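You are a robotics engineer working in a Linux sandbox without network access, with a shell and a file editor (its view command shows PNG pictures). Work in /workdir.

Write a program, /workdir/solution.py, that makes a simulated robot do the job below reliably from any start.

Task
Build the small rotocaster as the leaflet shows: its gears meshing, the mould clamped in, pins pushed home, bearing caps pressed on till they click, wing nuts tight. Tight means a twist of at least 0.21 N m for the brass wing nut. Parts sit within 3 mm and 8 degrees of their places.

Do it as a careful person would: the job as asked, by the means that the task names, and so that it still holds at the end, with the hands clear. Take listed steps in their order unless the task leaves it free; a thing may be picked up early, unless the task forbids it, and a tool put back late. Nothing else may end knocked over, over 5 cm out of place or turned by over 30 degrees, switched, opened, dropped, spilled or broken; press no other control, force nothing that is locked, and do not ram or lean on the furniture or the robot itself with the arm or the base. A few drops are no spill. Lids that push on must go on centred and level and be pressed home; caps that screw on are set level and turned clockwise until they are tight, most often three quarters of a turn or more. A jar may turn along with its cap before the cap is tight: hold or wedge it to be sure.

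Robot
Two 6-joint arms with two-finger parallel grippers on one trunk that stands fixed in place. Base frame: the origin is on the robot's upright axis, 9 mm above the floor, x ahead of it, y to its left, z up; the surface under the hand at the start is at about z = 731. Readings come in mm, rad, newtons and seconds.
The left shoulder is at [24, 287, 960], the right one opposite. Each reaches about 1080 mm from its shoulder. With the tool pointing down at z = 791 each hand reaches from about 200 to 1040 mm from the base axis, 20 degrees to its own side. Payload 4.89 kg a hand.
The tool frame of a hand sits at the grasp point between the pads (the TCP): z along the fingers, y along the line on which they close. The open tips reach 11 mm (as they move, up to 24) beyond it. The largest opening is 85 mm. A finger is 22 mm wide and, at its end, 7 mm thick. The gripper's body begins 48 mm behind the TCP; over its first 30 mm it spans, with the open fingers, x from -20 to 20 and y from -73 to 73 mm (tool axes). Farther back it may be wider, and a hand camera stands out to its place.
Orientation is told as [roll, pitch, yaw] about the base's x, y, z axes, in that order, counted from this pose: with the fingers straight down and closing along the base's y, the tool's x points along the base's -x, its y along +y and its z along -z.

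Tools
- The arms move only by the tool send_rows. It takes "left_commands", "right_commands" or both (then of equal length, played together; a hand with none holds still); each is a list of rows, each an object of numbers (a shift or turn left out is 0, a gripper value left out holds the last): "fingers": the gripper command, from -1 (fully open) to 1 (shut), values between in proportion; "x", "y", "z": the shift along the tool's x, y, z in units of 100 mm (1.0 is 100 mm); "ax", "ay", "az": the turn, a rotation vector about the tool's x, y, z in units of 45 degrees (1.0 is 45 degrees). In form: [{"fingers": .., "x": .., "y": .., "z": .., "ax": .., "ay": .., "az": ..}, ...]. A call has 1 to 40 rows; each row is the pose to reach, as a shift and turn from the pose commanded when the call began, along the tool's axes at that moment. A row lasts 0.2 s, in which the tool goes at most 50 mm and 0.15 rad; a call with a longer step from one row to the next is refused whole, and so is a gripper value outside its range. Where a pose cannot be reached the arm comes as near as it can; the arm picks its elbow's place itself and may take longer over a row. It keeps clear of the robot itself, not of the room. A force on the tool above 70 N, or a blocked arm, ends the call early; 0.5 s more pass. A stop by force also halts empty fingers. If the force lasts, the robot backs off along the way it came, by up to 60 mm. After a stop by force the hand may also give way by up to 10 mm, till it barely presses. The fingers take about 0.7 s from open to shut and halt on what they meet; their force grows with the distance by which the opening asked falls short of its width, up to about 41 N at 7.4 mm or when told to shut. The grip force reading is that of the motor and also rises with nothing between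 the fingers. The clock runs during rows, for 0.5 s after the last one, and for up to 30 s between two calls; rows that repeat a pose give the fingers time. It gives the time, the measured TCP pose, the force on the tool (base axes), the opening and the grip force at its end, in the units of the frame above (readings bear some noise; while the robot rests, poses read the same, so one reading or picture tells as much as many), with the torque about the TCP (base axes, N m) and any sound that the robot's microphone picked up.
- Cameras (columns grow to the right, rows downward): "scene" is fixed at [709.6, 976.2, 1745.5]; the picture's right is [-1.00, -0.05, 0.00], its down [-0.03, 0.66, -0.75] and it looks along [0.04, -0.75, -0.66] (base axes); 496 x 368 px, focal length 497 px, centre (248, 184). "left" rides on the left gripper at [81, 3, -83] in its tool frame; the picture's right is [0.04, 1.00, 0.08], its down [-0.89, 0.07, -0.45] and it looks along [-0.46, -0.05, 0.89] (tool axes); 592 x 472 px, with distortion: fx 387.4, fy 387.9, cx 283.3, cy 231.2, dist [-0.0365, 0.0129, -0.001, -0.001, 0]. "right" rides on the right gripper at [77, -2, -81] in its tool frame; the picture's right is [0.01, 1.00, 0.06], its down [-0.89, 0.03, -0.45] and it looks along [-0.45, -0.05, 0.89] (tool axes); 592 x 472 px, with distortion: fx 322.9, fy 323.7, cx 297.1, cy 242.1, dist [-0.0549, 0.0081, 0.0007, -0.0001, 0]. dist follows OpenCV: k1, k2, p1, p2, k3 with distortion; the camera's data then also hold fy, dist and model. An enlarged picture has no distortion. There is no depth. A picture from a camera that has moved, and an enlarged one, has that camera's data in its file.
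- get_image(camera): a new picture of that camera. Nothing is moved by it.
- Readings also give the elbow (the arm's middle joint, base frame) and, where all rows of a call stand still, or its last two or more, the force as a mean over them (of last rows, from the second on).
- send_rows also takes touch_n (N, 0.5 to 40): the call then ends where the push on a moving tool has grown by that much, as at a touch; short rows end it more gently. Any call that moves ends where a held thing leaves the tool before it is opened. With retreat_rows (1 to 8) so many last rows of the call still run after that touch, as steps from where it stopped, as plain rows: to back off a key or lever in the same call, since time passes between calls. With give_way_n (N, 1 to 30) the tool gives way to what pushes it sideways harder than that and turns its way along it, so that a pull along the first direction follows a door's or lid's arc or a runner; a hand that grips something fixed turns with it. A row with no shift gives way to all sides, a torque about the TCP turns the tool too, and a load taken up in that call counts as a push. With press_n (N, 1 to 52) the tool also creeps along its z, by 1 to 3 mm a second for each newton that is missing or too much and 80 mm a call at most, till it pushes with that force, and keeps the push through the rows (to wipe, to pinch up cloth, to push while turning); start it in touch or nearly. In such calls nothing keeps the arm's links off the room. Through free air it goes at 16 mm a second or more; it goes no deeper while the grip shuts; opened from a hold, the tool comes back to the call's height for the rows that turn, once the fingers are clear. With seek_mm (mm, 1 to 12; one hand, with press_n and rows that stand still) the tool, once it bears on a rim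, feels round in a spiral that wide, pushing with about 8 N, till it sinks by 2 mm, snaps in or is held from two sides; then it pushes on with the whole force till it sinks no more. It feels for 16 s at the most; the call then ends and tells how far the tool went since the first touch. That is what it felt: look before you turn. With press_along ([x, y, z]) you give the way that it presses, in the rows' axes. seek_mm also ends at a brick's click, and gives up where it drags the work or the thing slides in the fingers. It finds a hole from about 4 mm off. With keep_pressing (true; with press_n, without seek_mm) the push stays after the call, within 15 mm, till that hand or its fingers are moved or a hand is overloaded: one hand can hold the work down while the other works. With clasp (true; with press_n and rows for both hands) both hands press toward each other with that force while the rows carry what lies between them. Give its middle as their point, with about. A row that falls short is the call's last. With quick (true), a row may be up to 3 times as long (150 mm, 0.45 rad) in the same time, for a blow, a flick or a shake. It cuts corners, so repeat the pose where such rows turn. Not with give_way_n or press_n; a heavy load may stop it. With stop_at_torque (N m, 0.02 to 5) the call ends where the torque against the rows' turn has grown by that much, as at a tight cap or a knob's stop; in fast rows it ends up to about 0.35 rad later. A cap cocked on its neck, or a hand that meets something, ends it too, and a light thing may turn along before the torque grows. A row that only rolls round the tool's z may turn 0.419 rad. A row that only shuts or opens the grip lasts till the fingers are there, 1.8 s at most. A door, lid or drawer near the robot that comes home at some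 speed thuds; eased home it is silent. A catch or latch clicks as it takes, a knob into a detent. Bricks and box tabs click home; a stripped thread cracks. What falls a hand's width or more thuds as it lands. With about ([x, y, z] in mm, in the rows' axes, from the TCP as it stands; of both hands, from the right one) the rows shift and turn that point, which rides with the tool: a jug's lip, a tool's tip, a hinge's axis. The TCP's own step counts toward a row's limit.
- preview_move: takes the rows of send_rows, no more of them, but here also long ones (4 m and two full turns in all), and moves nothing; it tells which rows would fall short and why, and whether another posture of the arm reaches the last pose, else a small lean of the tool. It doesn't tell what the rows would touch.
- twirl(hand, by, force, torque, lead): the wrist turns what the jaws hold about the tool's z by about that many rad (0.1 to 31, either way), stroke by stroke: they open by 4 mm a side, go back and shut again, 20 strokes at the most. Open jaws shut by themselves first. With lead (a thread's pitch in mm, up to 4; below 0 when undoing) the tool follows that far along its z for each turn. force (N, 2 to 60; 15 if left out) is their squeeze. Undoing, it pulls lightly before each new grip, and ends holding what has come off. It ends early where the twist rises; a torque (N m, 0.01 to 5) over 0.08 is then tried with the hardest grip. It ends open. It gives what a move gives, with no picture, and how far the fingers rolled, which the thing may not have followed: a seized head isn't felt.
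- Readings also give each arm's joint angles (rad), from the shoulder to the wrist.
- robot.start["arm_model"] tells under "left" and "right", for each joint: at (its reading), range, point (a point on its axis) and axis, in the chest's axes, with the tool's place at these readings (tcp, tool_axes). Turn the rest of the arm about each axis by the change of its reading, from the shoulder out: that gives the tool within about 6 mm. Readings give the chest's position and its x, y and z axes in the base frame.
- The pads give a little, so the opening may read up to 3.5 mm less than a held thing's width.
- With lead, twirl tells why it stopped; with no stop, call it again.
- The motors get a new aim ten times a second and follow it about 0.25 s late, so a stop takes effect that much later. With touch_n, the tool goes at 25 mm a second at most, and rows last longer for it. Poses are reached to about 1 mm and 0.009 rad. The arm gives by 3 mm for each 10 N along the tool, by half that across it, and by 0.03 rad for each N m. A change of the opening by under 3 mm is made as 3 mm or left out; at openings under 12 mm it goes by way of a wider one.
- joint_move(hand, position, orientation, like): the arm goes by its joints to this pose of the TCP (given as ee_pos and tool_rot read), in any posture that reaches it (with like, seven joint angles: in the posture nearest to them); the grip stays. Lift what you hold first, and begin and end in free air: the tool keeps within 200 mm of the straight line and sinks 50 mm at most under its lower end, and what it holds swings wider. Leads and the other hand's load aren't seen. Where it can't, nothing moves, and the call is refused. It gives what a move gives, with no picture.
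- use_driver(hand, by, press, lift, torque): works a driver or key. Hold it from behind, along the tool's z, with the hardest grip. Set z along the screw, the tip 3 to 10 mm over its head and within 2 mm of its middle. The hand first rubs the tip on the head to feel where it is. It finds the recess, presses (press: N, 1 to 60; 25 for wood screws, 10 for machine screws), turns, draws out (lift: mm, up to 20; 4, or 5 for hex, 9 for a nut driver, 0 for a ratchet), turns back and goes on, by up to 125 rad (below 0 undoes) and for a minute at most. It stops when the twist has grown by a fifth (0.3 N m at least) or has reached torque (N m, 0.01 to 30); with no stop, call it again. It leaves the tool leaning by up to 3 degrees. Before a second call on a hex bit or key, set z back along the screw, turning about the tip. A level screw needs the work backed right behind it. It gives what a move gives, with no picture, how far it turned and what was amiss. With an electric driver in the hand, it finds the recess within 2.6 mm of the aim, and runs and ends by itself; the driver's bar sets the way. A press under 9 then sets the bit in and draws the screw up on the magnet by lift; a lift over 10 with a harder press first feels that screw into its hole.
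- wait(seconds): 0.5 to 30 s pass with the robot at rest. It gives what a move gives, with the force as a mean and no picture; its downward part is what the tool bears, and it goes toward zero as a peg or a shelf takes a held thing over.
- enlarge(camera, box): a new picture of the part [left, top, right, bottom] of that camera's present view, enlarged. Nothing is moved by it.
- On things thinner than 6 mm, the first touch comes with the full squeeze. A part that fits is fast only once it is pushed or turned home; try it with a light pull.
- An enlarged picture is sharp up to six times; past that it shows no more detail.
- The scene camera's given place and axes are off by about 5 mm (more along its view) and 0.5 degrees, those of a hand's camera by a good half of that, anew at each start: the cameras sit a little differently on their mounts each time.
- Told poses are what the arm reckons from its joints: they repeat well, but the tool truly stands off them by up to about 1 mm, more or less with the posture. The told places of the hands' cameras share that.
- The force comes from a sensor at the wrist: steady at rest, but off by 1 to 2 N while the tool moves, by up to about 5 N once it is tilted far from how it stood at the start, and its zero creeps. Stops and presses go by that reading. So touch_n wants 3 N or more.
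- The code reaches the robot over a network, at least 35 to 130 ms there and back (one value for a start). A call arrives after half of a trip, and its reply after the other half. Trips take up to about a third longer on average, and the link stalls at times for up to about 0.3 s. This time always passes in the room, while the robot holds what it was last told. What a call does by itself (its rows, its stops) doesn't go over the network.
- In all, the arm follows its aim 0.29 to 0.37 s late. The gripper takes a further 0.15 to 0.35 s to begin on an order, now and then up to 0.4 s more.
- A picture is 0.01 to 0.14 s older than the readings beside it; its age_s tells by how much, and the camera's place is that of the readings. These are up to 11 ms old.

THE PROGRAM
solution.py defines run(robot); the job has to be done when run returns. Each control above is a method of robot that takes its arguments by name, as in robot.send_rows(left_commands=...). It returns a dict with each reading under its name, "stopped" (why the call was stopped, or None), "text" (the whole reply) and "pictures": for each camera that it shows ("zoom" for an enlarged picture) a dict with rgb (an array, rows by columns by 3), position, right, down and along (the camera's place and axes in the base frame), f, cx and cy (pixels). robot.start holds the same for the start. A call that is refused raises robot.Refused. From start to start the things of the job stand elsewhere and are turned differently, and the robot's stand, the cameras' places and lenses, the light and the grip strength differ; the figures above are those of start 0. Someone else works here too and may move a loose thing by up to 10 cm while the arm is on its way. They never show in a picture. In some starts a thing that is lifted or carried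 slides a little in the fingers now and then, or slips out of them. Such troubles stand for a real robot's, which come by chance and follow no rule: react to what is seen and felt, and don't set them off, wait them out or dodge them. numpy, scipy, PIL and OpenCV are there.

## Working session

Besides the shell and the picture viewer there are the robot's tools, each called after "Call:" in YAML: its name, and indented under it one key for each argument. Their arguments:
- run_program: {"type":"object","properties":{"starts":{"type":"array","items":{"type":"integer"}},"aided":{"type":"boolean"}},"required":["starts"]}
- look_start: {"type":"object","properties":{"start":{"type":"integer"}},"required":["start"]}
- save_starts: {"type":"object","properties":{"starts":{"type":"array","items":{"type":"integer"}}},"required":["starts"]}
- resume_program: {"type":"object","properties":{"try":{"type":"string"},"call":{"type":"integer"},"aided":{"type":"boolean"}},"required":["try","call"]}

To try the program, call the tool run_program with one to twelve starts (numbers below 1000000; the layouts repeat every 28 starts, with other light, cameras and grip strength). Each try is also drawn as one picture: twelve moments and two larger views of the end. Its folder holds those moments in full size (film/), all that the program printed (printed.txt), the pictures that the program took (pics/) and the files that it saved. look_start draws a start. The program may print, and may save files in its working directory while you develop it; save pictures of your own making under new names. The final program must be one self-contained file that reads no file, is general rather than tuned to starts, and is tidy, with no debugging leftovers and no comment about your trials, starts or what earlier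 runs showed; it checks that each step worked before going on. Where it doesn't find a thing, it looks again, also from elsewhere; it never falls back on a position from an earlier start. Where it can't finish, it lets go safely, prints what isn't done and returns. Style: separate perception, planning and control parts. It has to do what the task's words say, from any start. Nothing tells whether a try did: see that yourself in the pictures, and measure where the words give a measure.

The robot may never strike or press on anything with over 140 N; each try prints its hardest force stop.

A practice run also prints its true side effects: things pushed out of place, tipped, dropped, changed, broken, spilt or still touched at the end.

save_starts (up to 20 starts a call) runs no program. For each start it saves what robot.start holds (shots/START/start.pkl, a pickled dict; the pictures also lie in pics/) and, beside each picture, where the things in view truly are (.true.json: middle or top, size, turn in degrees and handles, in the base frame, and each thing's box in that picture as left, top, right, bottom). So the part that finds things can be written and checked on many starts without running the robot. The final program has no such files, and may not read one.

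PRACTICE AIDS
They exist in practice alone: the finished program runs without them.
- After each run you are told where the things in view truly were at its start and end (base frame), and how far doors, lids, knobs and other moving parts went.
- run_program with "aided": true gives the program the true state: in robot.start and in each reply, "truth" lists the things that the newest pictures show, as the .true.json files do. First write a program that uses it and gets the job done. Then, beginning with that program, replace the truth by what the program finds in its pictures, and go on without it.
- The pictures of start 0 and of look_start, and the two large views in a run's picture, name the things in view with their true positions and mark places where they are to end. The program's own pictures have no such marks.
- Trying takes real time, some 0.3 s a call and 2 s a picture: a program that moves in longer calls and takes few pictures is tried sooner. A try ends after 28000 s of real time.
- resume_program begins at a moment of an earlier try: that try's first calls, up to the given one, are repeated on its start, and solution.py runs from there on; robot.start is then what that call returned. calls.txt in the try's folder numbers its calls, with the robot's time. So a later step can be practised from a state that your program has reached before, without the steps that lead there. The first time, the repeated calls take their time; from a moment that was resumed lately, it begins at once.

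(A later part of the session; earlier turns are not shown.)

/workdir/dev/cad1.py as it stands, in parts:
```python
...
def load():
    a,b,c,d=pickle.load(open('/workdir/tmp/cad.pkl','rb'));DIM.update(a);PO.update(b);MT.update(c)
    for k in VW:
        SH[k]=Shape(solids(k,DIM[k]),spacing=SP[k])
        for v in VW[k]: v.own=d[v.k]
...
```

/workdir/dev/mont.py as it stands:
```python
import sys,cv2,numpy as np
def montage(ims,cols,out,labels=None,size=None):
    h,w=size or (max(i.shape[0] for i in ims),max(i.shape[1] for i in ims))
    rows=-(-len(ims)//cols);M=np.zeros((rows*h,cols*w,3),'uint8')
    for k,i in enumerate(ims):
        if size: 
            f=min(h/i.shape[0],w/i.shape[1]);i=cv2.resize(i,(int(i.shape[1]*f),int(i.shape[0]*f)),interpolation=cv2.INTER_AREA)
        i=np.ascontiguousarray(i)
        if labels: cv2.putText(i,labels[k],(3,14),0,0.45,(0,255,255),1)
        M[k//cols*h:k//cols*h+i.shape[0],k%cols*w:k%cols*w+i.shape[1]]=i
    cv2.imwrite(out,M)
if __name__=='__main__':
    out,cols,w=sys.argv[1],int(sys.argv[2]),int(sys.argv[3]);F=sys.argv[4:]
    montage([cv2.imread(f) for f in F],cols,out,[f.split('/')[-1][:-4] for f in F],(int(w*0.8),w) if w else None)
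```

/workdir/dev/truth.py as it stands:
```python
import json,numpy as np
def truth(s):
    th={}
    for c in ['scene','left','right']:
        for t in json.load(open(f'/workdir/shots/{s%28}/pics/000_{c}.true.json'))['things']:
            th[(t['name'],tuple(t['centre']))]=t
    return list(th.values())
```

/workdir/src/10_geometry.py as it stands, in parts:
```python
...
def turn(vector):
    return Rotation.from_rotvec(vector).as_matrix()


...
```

View /workdir/tmp/a.png

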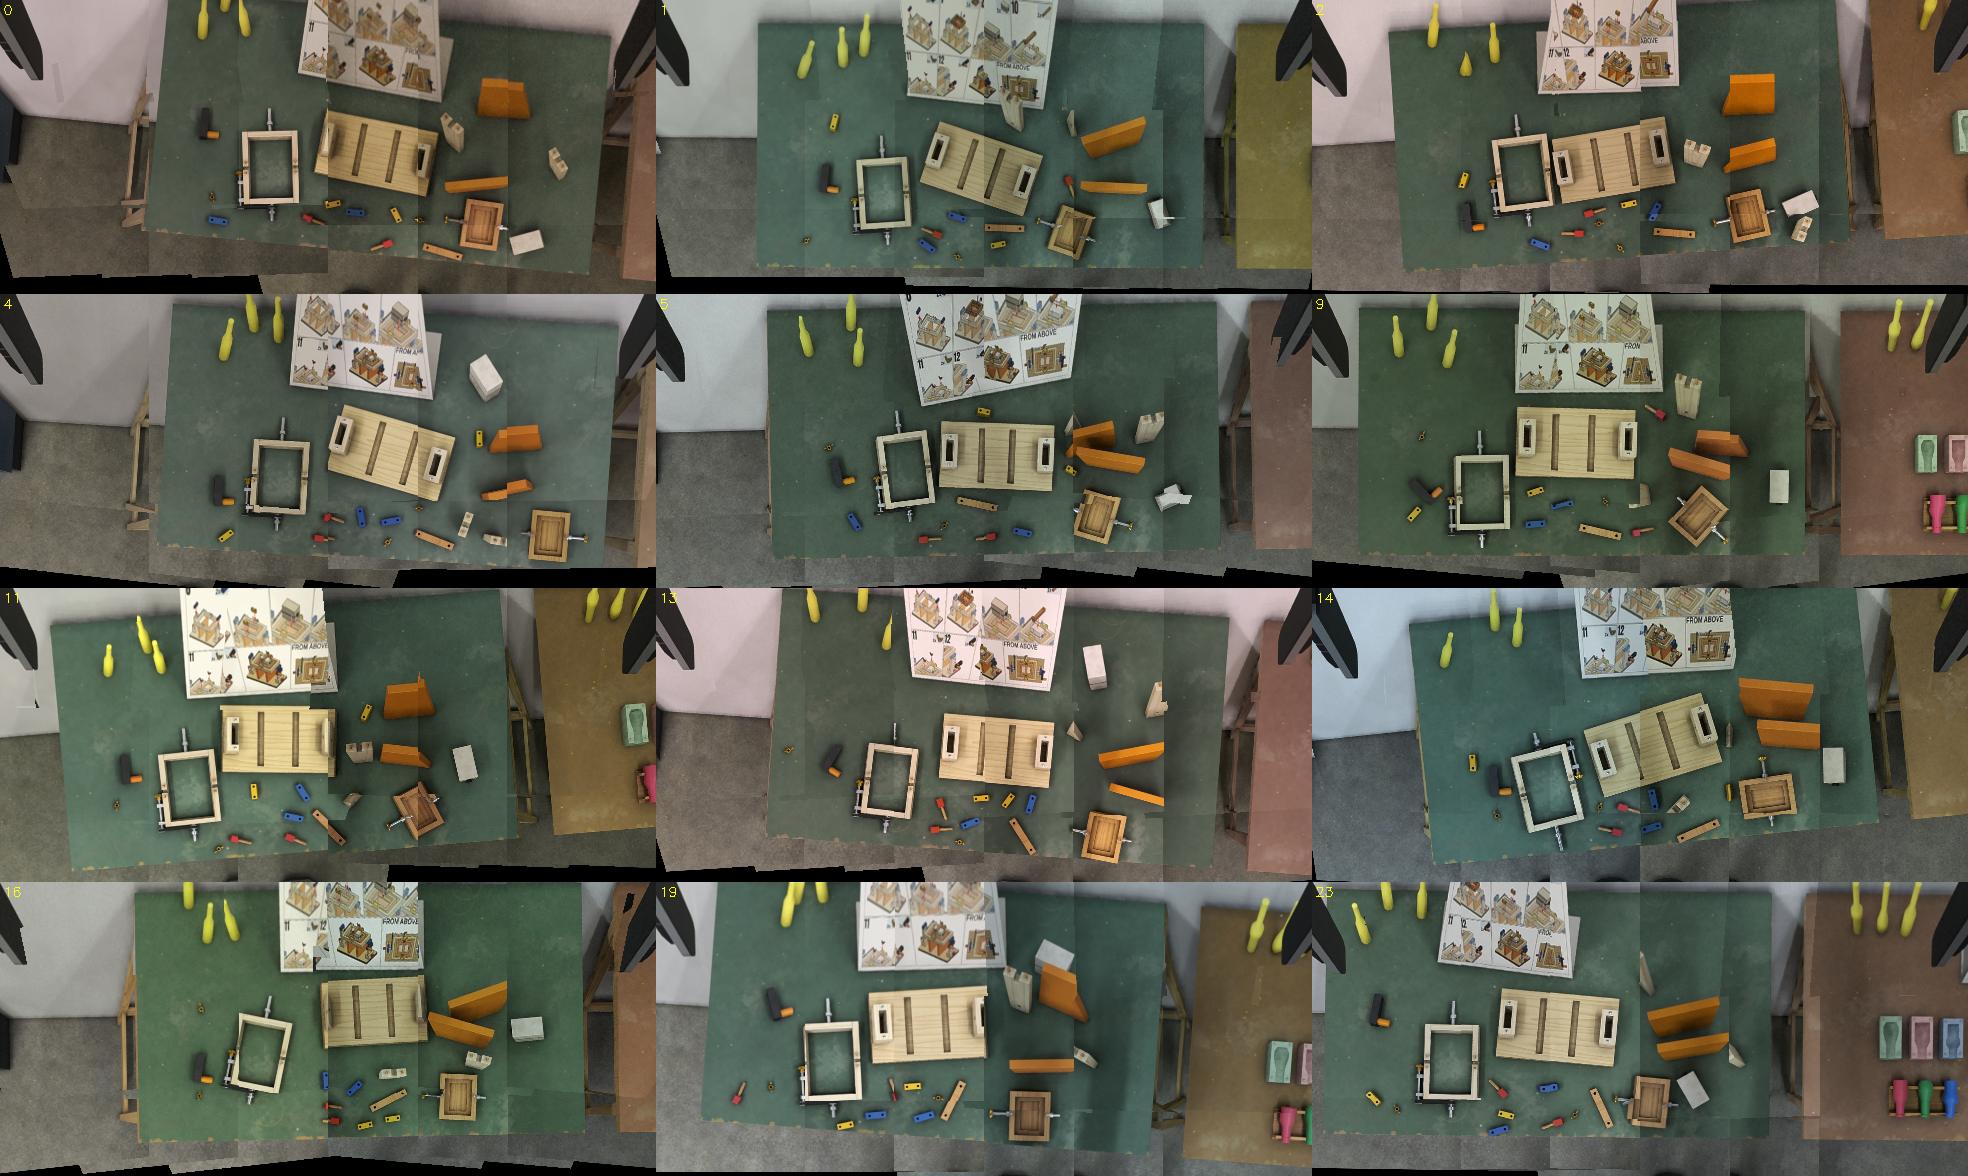

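View /workdir/tmp/b.png

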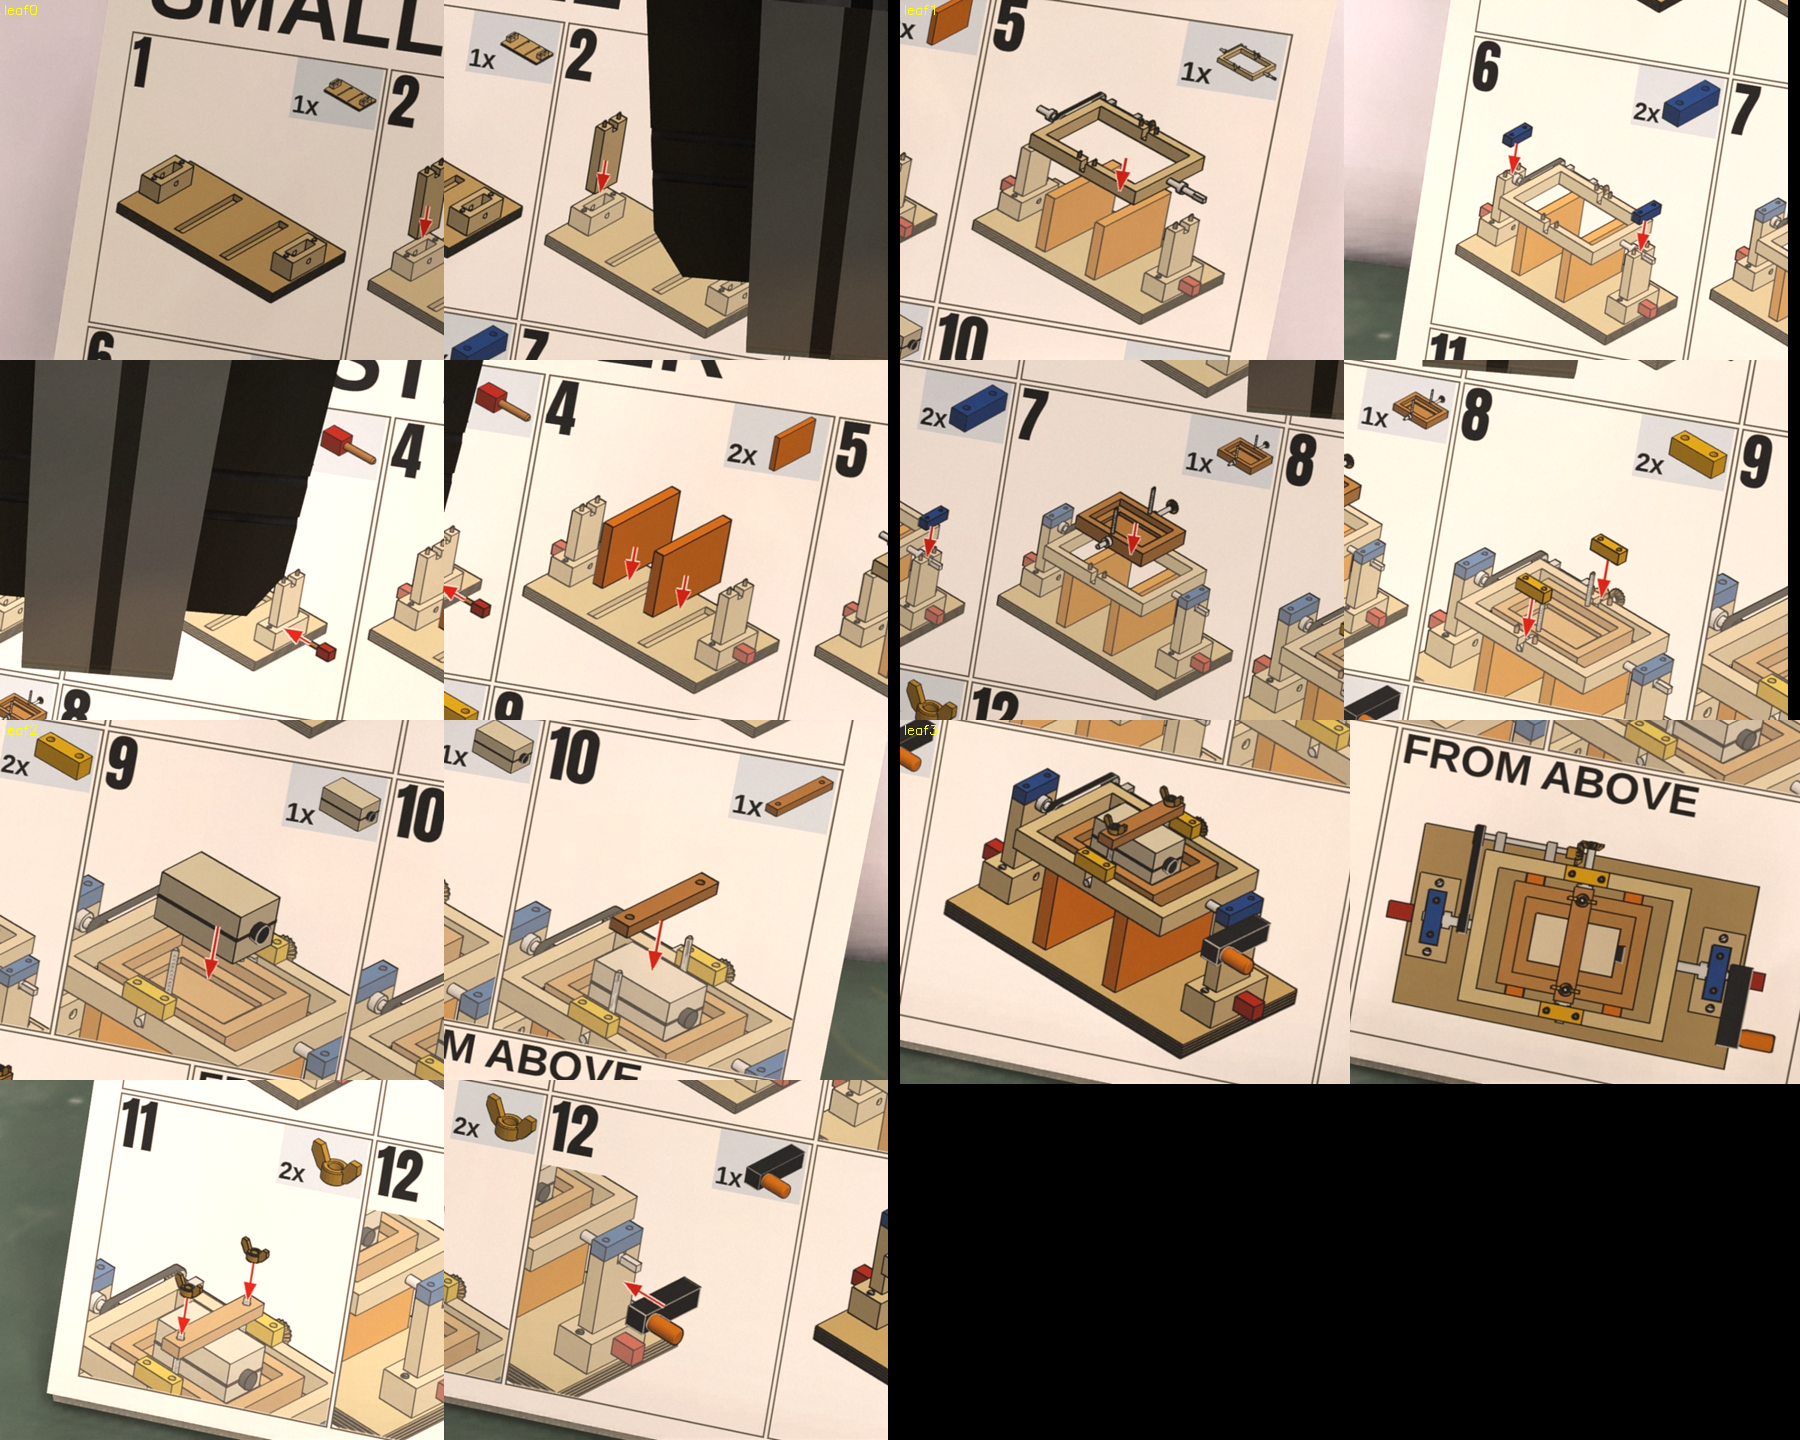

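```bash
cd /workdir && cat > src/20_kit.py <<'EOF'
# ======================================================================================================================
# The kit
# ======================================================================================================================
# Each part is drawn as it stands in the machine: x along the base toward the crank, y toward the gears, z up.

SIDES = (1, -1)
HALF_TURN = turn(np.pi * Z)
FLIPS = (HALF_TURN, turn(np.pi * X), turn(np.pi * Y))
ON_SIDE, ON_END = turn(np.pi / 2 * X), turn(np.pi / 2 * Y)


@dataclass
class Pinch:
    """A place where the pads can hold a part: its middle, the line of closing, the width, and how poor it is."""
    point: tuple
    axis: np.ndarray
    width: float
    cost: float = 0.0


@dataclass
class Kind:
    """A kind of part: alike lists the turns that leave it the same, fallen the other ways in which it can lie."""
    count: int
    solids: list
    pinches: list
    alike: tuple = ()
    fallen: tuple = ()
    spacing: float = 3.0


def both_sides(make):
    return [item for side in SIDES for item in make(side)]


KIT = {
    "rest": Kind(
        2, [box(18, 156, (0, 108.8), "orange", 1.2)],
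        [Pinch((0, y, 96), X, 18, abs(y) / 40) for y in (0, 30, -30, 62, -62)],
        FLIPS, (ON_SIDE, ON_END), 6),
    "base": Kind(
        1, [box(340, 190, (0, 20), "pine", 0.8)] + both_sides(lambda s: [
            box((124 * s, 166 * s), 88, (20, 54), "pine", 0.8), box((135.5 * s, 154.5 * s), 57, (20, 54)),
            rod((124 * s, 0, 41), s * X, 42, 9), box((40.5 * s, 59.5 * s), 157, (8, 20)),
            rod((145 * s, 36.3, 54), Z, 0.3, 8, "steel"), rod((145 * s, -36.3, 54), Z, 0.3, 8, "steel")]),
        [Pinch((145, y, 41), X, 42, abs(y) / 60) for y in (0, 30, -30)],
        (HALF_TURN,), (), 6),
    "upright": Kind(
        2, [box(18, 56, (0, 116), "pine", 1.2), box(18, 11, (105, 116), None, 1.2), rod((-9, 0, 21.6), X, 18, 9)]
        + both_sides(lambda s: [rod((0, 18 * s, 116), Z, 10, 6, "beech", 1.5)]),
        [Pinch((0, 0, 100), Y, 56), Pinch((0, 0, 94), X, 18, 0.2)]
        + both_sides(lambda s: [Pinch((0, 16 * s, 100), X, 18, 0.6)]),
        (HALF_TURN,), (ON_SIDE, ON_END)),
    "inner frame": Kind(
        1, [box(140, 108, (0, 24), "beech", 0.8), box(112, 80, (12, 24), None, 0.8), box(88, 52, (4, 12)),
            rod((0, -54, 12), -Y, 28, 8, "steel"), rod((0, 54, 12), Y, 46.5, 8, "steel"),
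            rod((0, 100.5, 12), Y, 5, 13, "brass"), rod((0, 105.5, 12), Y, 2.5, 22, "brass")]
        + both_sides(lambda s: [rod((0, 54 * s, 12), s * Y, 9, 16, "steel"),
                                rod((0, 47 * s, 24), Z, 47.4, 6, "steel", 1)]),
        both_sides(lambda s: [Pinch((63 * s, 0, 20), X, 14), Pinch((26 * s, 47, 20), Y, 14, 1.5),
                              Pinch((26 * s, -47, 20), Y, 14, 2)]),
        spacing=4),
    "outer frame": Kind(
        1, [box(210, 160, (0, 24), "pine", 0.8), box(178, 128, (0, 24), None, 0.8),
            box((156, 176), 8, (8, 16), "steel", 0.5), box((-118, -110), (-10, 103), (1.2, 22.8), "black"),
            rod((-110, 92.7, 12), X, 86, 6, "steel"), rod((-24, 92.7, 12), X, 10, 12, "brass"),
            rod((-14, 92.7, 12), X, 2.5, 22, "brass"), rod((-11.5, 92.7, 12), X, 5, 13, "brass"),
            box((-97, -87), (80, 100), (5, 19), "steel", 0.5), box((-45, -35), (80, 100), (5, 19), "steel", 0.5)]
        + both_sides(lambda s: [
            box(9, (64 * s, 80 * s), (7.7, 24), None, 0.8), rod((105 * s, 0, 12), s * X, 51, 10, "steel"),
            rod((127 * s, 0, 12), s * X, 8, 18, "steel"), rod((15, 72 * s, 24), Z, 10, 6, "beech", 1.5),
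            rod((-15, 72 * s, 24), Z, 10, 6, "beech", 1.5)]),
        [Pinch((14, 72, 12), Y, 16), Pinch((0, -72, 12), Y, 16, 0.3)]
        + both_sides(lambda s: [Pinch((97, 24 * s, 12), X, 16, 2)]),
        spacing=4),
    "mould": Kind(
        1, [box(86, 50, (0, 46), "white", 1), rod((43, 0, 23), X, 8, 17.5, "black", 1)],
        [Pinch((x, 0, 36), Y, 50, abs(x) / 40) for x in (0, 18, -18, 31, -31)] + [Pinch((0, 14, 23), Z, 46, 1)],
        FLIPS[1:2], (ON_SIDE, ON_END.T)),
    "clamp bar": Kind(
        1, [box(20, 120, (0, 12), "beech", 0.8)] + both_sides(lambda s: [rod((0, 47 * s, 0), Z, 12, 7.7)]),
        [Pinch((0, y, 6), X, 20, abs(y) / 30) for y in (0, 25, -25)] + [Pinch((0, 0, 6), Z, 12, 1)],
        FLIPS, (ON_END,)),
    "crank": Kind(
        1, [box((0, 22), (-72, 12), 22, "black", 0.8), box((0, 18), 9.4, 9.4),
            rod((22, -60, 0), X, 34, 18, "orange", 3)],
        [Pinch((11, -39.5, 0), X, 22), Pinch((36, -60, 0), Y, 18, 1)],
        (), (FLIPS[1], ON_END.T)),
    "long cap": Kind(
        2, [box(18, 56, (0, 16), "blue", 0.6)] + both_sides(lambda s: [rod((0, 18 * s, 0), Z, 16, 7)]),
        [Pinch((0, 0, 8), Y, 56), Pinch((0, 0, 8), X, 18, 0.3)],
        FLIPS, (ON_END, ON_SIDE), 2),
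    "short cap": Kind(
        2, [box(44, 16, (0, 16), "yellow", 0.6)] + both_sides(lambda s: [rod((15 * s, 0, 0), Z, 16, 7)]),
        [Pinch((0, 0, 8), X, 44), Pinch((0, 0, 8), Y, 16, 0.3)],
        FLIPS, (ON_SIDE, ON_END), 2),
    "pin": Kind(
        2, [box((0, 26), 18, 18, "red", 2), rod((0, 0, 0), -X, 40, 8, "beech", 2)],
        [Pinch((14, 0, 0), Y, 18)],
        (ON_SIDE, FLIPS[1], ON_SIDE.T), (ON_END,), 2),
    "wing nut": Kind(
        2, [rod((0, 0, 0), Z, 7, 13.8, "brass", 1), rod((0, 0, 0), Z, 7, 6.6)]
        + both_sides(lambda s: [box((9.3 * s, 14.2 * s), 3.4, (9, 15), "brass", 0.3)]),
        [Pinch((0, 0, 4), Y, 13.8)],
        (HALF_TURN,), (), 1.2),
}
EOF
cat > dev/lib.py <<'EOF'
import glob,pickle,sys,time,os
sys.path.insert(0,'/workdir/dev')
for _f in sorted(glob.glob('/workdir/src/*.py')): exec(compile(open(_f).read(),_f,'exec'))
from mont import montage
from truth import truth
np.set_printoptions(suppress=True,linewidth=160,precision=2)
EOF
cd dev && python -c "
from lib import *
np.set_printoptions(precision=7)
S=pickle.load(open('../runs/008_start0/survey.pkl','rb'))
print({k:v for k,v in S[0].items() if k!='rgb'})
s=pickle.load(open('../shots/0/start.pkl','rb'))
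print(s['arm_model']['left']); print({k:v for k,v in s['pictures']['left'].items() if k!='rgb'})
for i in range(0,32,3):
  s=pickle.load(open(f'../shots/{i}/start.pkl','rb'));print(i,[ (p['rgb'].shape[:2],round(p['f'])) for p in s['pictures'].values()], s['left_ee_pos'],s['right_ee_pos'],s['left_tool_rot'])
"
ls ../runs/006_start7/ | grep nut1 | head -30 | tr '\n' ' '; python mont.py ../tmp/a.png 4 400 $(ls ../runs/006_start7/nut1*.png | head -12)
```

```text
{'position': array([ 670.2,  129.6, 1179.8]), 'right': array([-0.0569,  0.9958, -0.0715]), 'down': array([0.954 , 0.0754, 0.2905]), 'along': array([ 0.2946, -0.0517, -0.9542]), 'f': 377.6, 'cx': 282.1, 'cy': 232.4, 'age_s': 0.04, 'hand': 'left', 'mount': (array([ 80.0296793,   3.0603941, -82.2602238]), array([[ 0.0423682, -0.889354 , -0.4553204],
       [ 0.9958864,  0.0740232, -0.0519143],
       [ 0.0799154, -0.4512222,  0.8888124]])), 'read': {'stopped': None, 't': 2.3, 'left_ee_pos': [734.7, 126.8, 1085.1], 'left_tool_rot': [0.0, 0.174, 0.002], 'left_wrist_force': [-0.4, -0.5, -0.2], 'left_mean force': [-0.57, -0.31, 0.18], 'left_wrist_torque': [0.05, -0.03, -0.01], 'left_width': 85.3, 'left_grip_force': 0.0, 'left_joint angles': [0.215, 0.707, 0.0, 0.716, 1.253, 1.532, 0.213], 'left_elbow': [328.0, 354.1, 1282.9], 'right_ee_pos': [731.1, -648.5, 1087.2], 'right_tool_rot': [-0.002, 0.173, 0.0], 'right_wrist_force': [0.3, -0.5, -0.9], 'right_mean force': [0.13, -0.62, 0.28], 'right_wrist_torque': [0.09, 0.06, -0.01], 'right_width': 85.3, 'right_grip_force': 0.1, 'right_joint angles': [-0.49, 0.62, 0.0, 0.862, 1.33, 1.653, -0.483], 'right_elbow': [281.0, -529.9, 1305.9], "left joints allow a turn about the tool's z of": [3.142, -2.793], "right joints allow a turn about the tool's z of": [3.491, -2.443], 'chest position':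 [0.1, -0.2, 959.8], 'chest axes': [[1.0, 0.0, 0.0], [0.0, 1.0, 0.0001], [0.0, -0.0001, 1.0]], 'truth': [{'name': 'caster base', 'centre': [904.0, -141.0, 758.0], 'size': [331.0, 185.0, 53.0], 'yaw': -102.0, 'tilt': 0, 'foot_top_z': [731.0, 784.0]}, {'name': 'caster upright', 'centre': [856.0, -664.0, 793.0], 'size': [18.0, 55.0, 123.0], 'yaw': -59.0, 'tilt': 0, 'foot_top_z': [731.0, 854.0]}, {'name': 'locking pin', 'centre': [710.0, 40.0, 740.0], 'size': [18.0, 18.0, 64.0], 'yaw': -112.0, 'tilt': 90, 'foot_top_z': [731.0, 749.0]}, {'name': 'loading rest', 'centre': [806.0, -427.0, 784.0], 'size': [18.0, 152.0, 106.0], 'yaw': 5.0, 'tilt': 0, 'foot_top_z': [731.0, 837.0]}, {'name': 'caster upright', 'centre': [935.0, -368.0, 793.0], 'size': [18.0, 55.0, 123.0], 'yaw': 138.0, 'tilt': 0, 'foot_top_z': [731.0, 854.0]}, {'name': 'locking pin', 'centre': [637.0, -156.0, 740.0], 'size': [18.0, 18.0, 64.0], 'yaw': -70.0, 'tilt': 90, 'foot_top_z': [731.0, 749.0]}, {'name': 'loading rest', 'centre': [1027.0, -512.0, 784.0], 'size': [18.0, 152.0, 106.0], 'yaw': -4.0, 'tilt': 0, 'foot_top_z': [731.0, 837.0]}, {'name': 'outer frame', 'centre': [867.0, 176.0, 748.0], 'size': [323.0, 179.0, 33.0], 'yaw': 1.0, 'tilt': 0, 'foot_top_z': [731.0, 764.0]}, {'name': 'inner frame', 'centre': [700.0, -432.0, 766.0], 'size': [136.0, 185.0, 70.0], 'yaw': -9.0, 'tilt': 0, 'foot_top_z': [731.0, 801.0]}, {'name': 'trial mould', 'centre': [648.0, -578.0, 754.0], 'size': [92.0, 49.0, 45.0], 'yaw': 105.0, 'tilt': 0, 'foot_top_z': [731.0, 776.0]}, {'name': 'clamp bar', 'centre': [619.0, -332.0, 737.0], 'size': [19.0, 117.0, 12.0], 'yaw': 163.0, 'tilt': 0, 'foot_top_z': [731.0, 743.0]}, {'name': 'caster crank', 'centre': [985.0, 341.0, 742.0], 'size': [21.0, 82.0, 55.0], 'yaw': -7.0, 'tilt': 90, 'foot_top_z':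 [731.0, 753.0]}, {'name': 'long bearing cap', 'centre': [706.0, 318.0, 739.0], 'size': [18.0, 55.0, 16.0], 'yaw': -10.0, 'tilt': 0, 'foot_top_z': [731.0, 747.0]}, {'name': 'long bearing cap', 'centre': [734.0, -79.0, 739.0], 'size': [18.0, 55.0, 16.0], 'yaw': -6.0, 'tilt': 0, 'foot_top_z': [731.0, 747.0]}, {'name': 'short bearing cap', 'centre': [758.0, -15.0, 739.0], 'size': [43.0, 16.0, 16.0], 'yaw': 102.0, 'tilt': 0, 'foot_top_z': [731.0, 747.0]}, {'name': 'short bearing cap', 'centre': [726.0, -198.0, 739.0], 'size': [43.0, 16.0, 16.0], 'yaw': -154.0, 'tilt': 0, 'foot_top_z': [731.0, 747.0]}]}}
{'at': [0.26599, 0.25133, 0.0, 1.66801, 1.92091, 1.57045, 0.26756], 'range': [[-2.96706, 2.96706], [-1.65806, 1.95477], [0.0, 0.0], [0.03491, 2.86234], [-1.15192, 4.76475], [-2.96706, 2.96706], [-3.05433, 3.05433]], 'point': [[60.0, 420.0, 0.0], [23.7, 286.8, 0.0], [23.7, 286.8, 0.0], [160.2, 385.5, 411.6], [515.6, 288.6, 277.7], [482.3, 166.1, 277.7], [578.9, 139.7, 177.9]], 'axis': [[0.0, 0.0, -1.0], [0.2628, 0.9648, 0.0], [0.0, 0.0, 0.0], [0.2628, 0.9648, 0.0], [-0.2628, -0.9648, 0.0], [0.9648, -0.2628, 0.0015], [-0.0014, 0.0008, 1.0]], 'slides': [False, False, False, False, False, False, False], 'tcp': [579.1, 139.6, 35.8], 'tool_axes': [[-1.0, -0.0016, -0.0014], [-0.0016, 1.0, -0.0008], [0.0014, -0.0008, -1.0]]}
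{'position': array([ 499. ,  142.4, 1078.1]), 'right': array([-0.0442,  0.9958, -0.08  ]), 'down': array([0.8883, 0.0758, 0.453 ]), 'along': array([ 0.4572, -0.051 , -0.8879]), 'f': 387.4, 'cx': 283.3, 'cy': 231.2, 'fy': 387.9, 'dist': array([-0.0365,  0.0129, -0.001 , -0.001 ,  0.    ]), 'model': 'radial', 'age_s': 0.04}
0 [((368, 496), 497), ((472, 592), 323), ((472, 592), 387)] [579.2, 139.5, 996.0] [596.6, -461.3, 1012.6] [0.0, -0.002, 0.002]
3 [((368, 496), 506), ((472, 592), 334), ((472, 592), 342)] [544.8, 134.0, 1068.0] [578.4, -333.9, 1080.5] [0.002, 0.002, 0.0]
6 [((368, 496), 422), ((472, 592), 349), ((472, 592), 350)] [709.8, 241.3, 988.3] [545.9, -355.4, 1012.4] [0.0, 0.0, 0.0]
9 [((368, 496), 363), ((472, 592), 358), ((472, 592), 397)] [670.0, 359.0, 1010.0] [525.9, -193.3, 1093.7] [0.0, 0.0, 0.0]
12 [((368, 496), 327), ((472, 592), 350), ((472, 592), 356)] [533.9, 170.3, 1073.2] [617.5, -397.5, 997.5] [0.0, 0.0, 0.0]
15 [((368, 496), 425), ((472, 592), 352), ((472, 592), 397)] [592.3, 218.8, 1012.0] [616.6, -293.2, 1014.3] [0.0, 0.0, 0.002]
18 [((368, 496), 506), ((472, 592), 317), ((472, 592), 349)] [648.7, 152.7, 998.9] [521.0, -208.1, 1033.6] [0.0, -0.002, 0.0]
21 [((368, 496), 503), ((472, 592), 396), ((472, 592), 368)] [551.0, 101.3, 1045.9] [657.8, -424.2, 1078.9] [0.0, 0.0, 0.0]
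24 [((368, 496), 409), ((472, 592), 363), ((472, 592), 322)] [578.5, 294.2, 992.8] [541.7, -144.8, 1041.4] [0.0, 0.0, -0.002]
27 [((368, 496), 385), ((472, 592), 393), ((472, 592), 322)] [659.3, 271.1, 1043.8] [596.4, -279.2, 992.2] [0.0, -0.002, 0.0]
30 [((368, 496), 341), ((472, 592), 336), ((472, 592), 349)] [536.8, 254.6, 1008.5] [533.0, -172.6, 986.1] [0.0, 0.0, 0.0]
nut1_0.pkl nut1_0.png nut1_1.pkl nut1_1.png nut1_2.pkl nut1_2.png nut1_3.pkl nut1_3.png nut1_4.pkl nut1_4.png nut1_5.pkl nut1_5.png nut1_6.pkl nut1_6.png nut1_7.pkl nut1_7.png nut1_8.pkl nut1_8.png 
```

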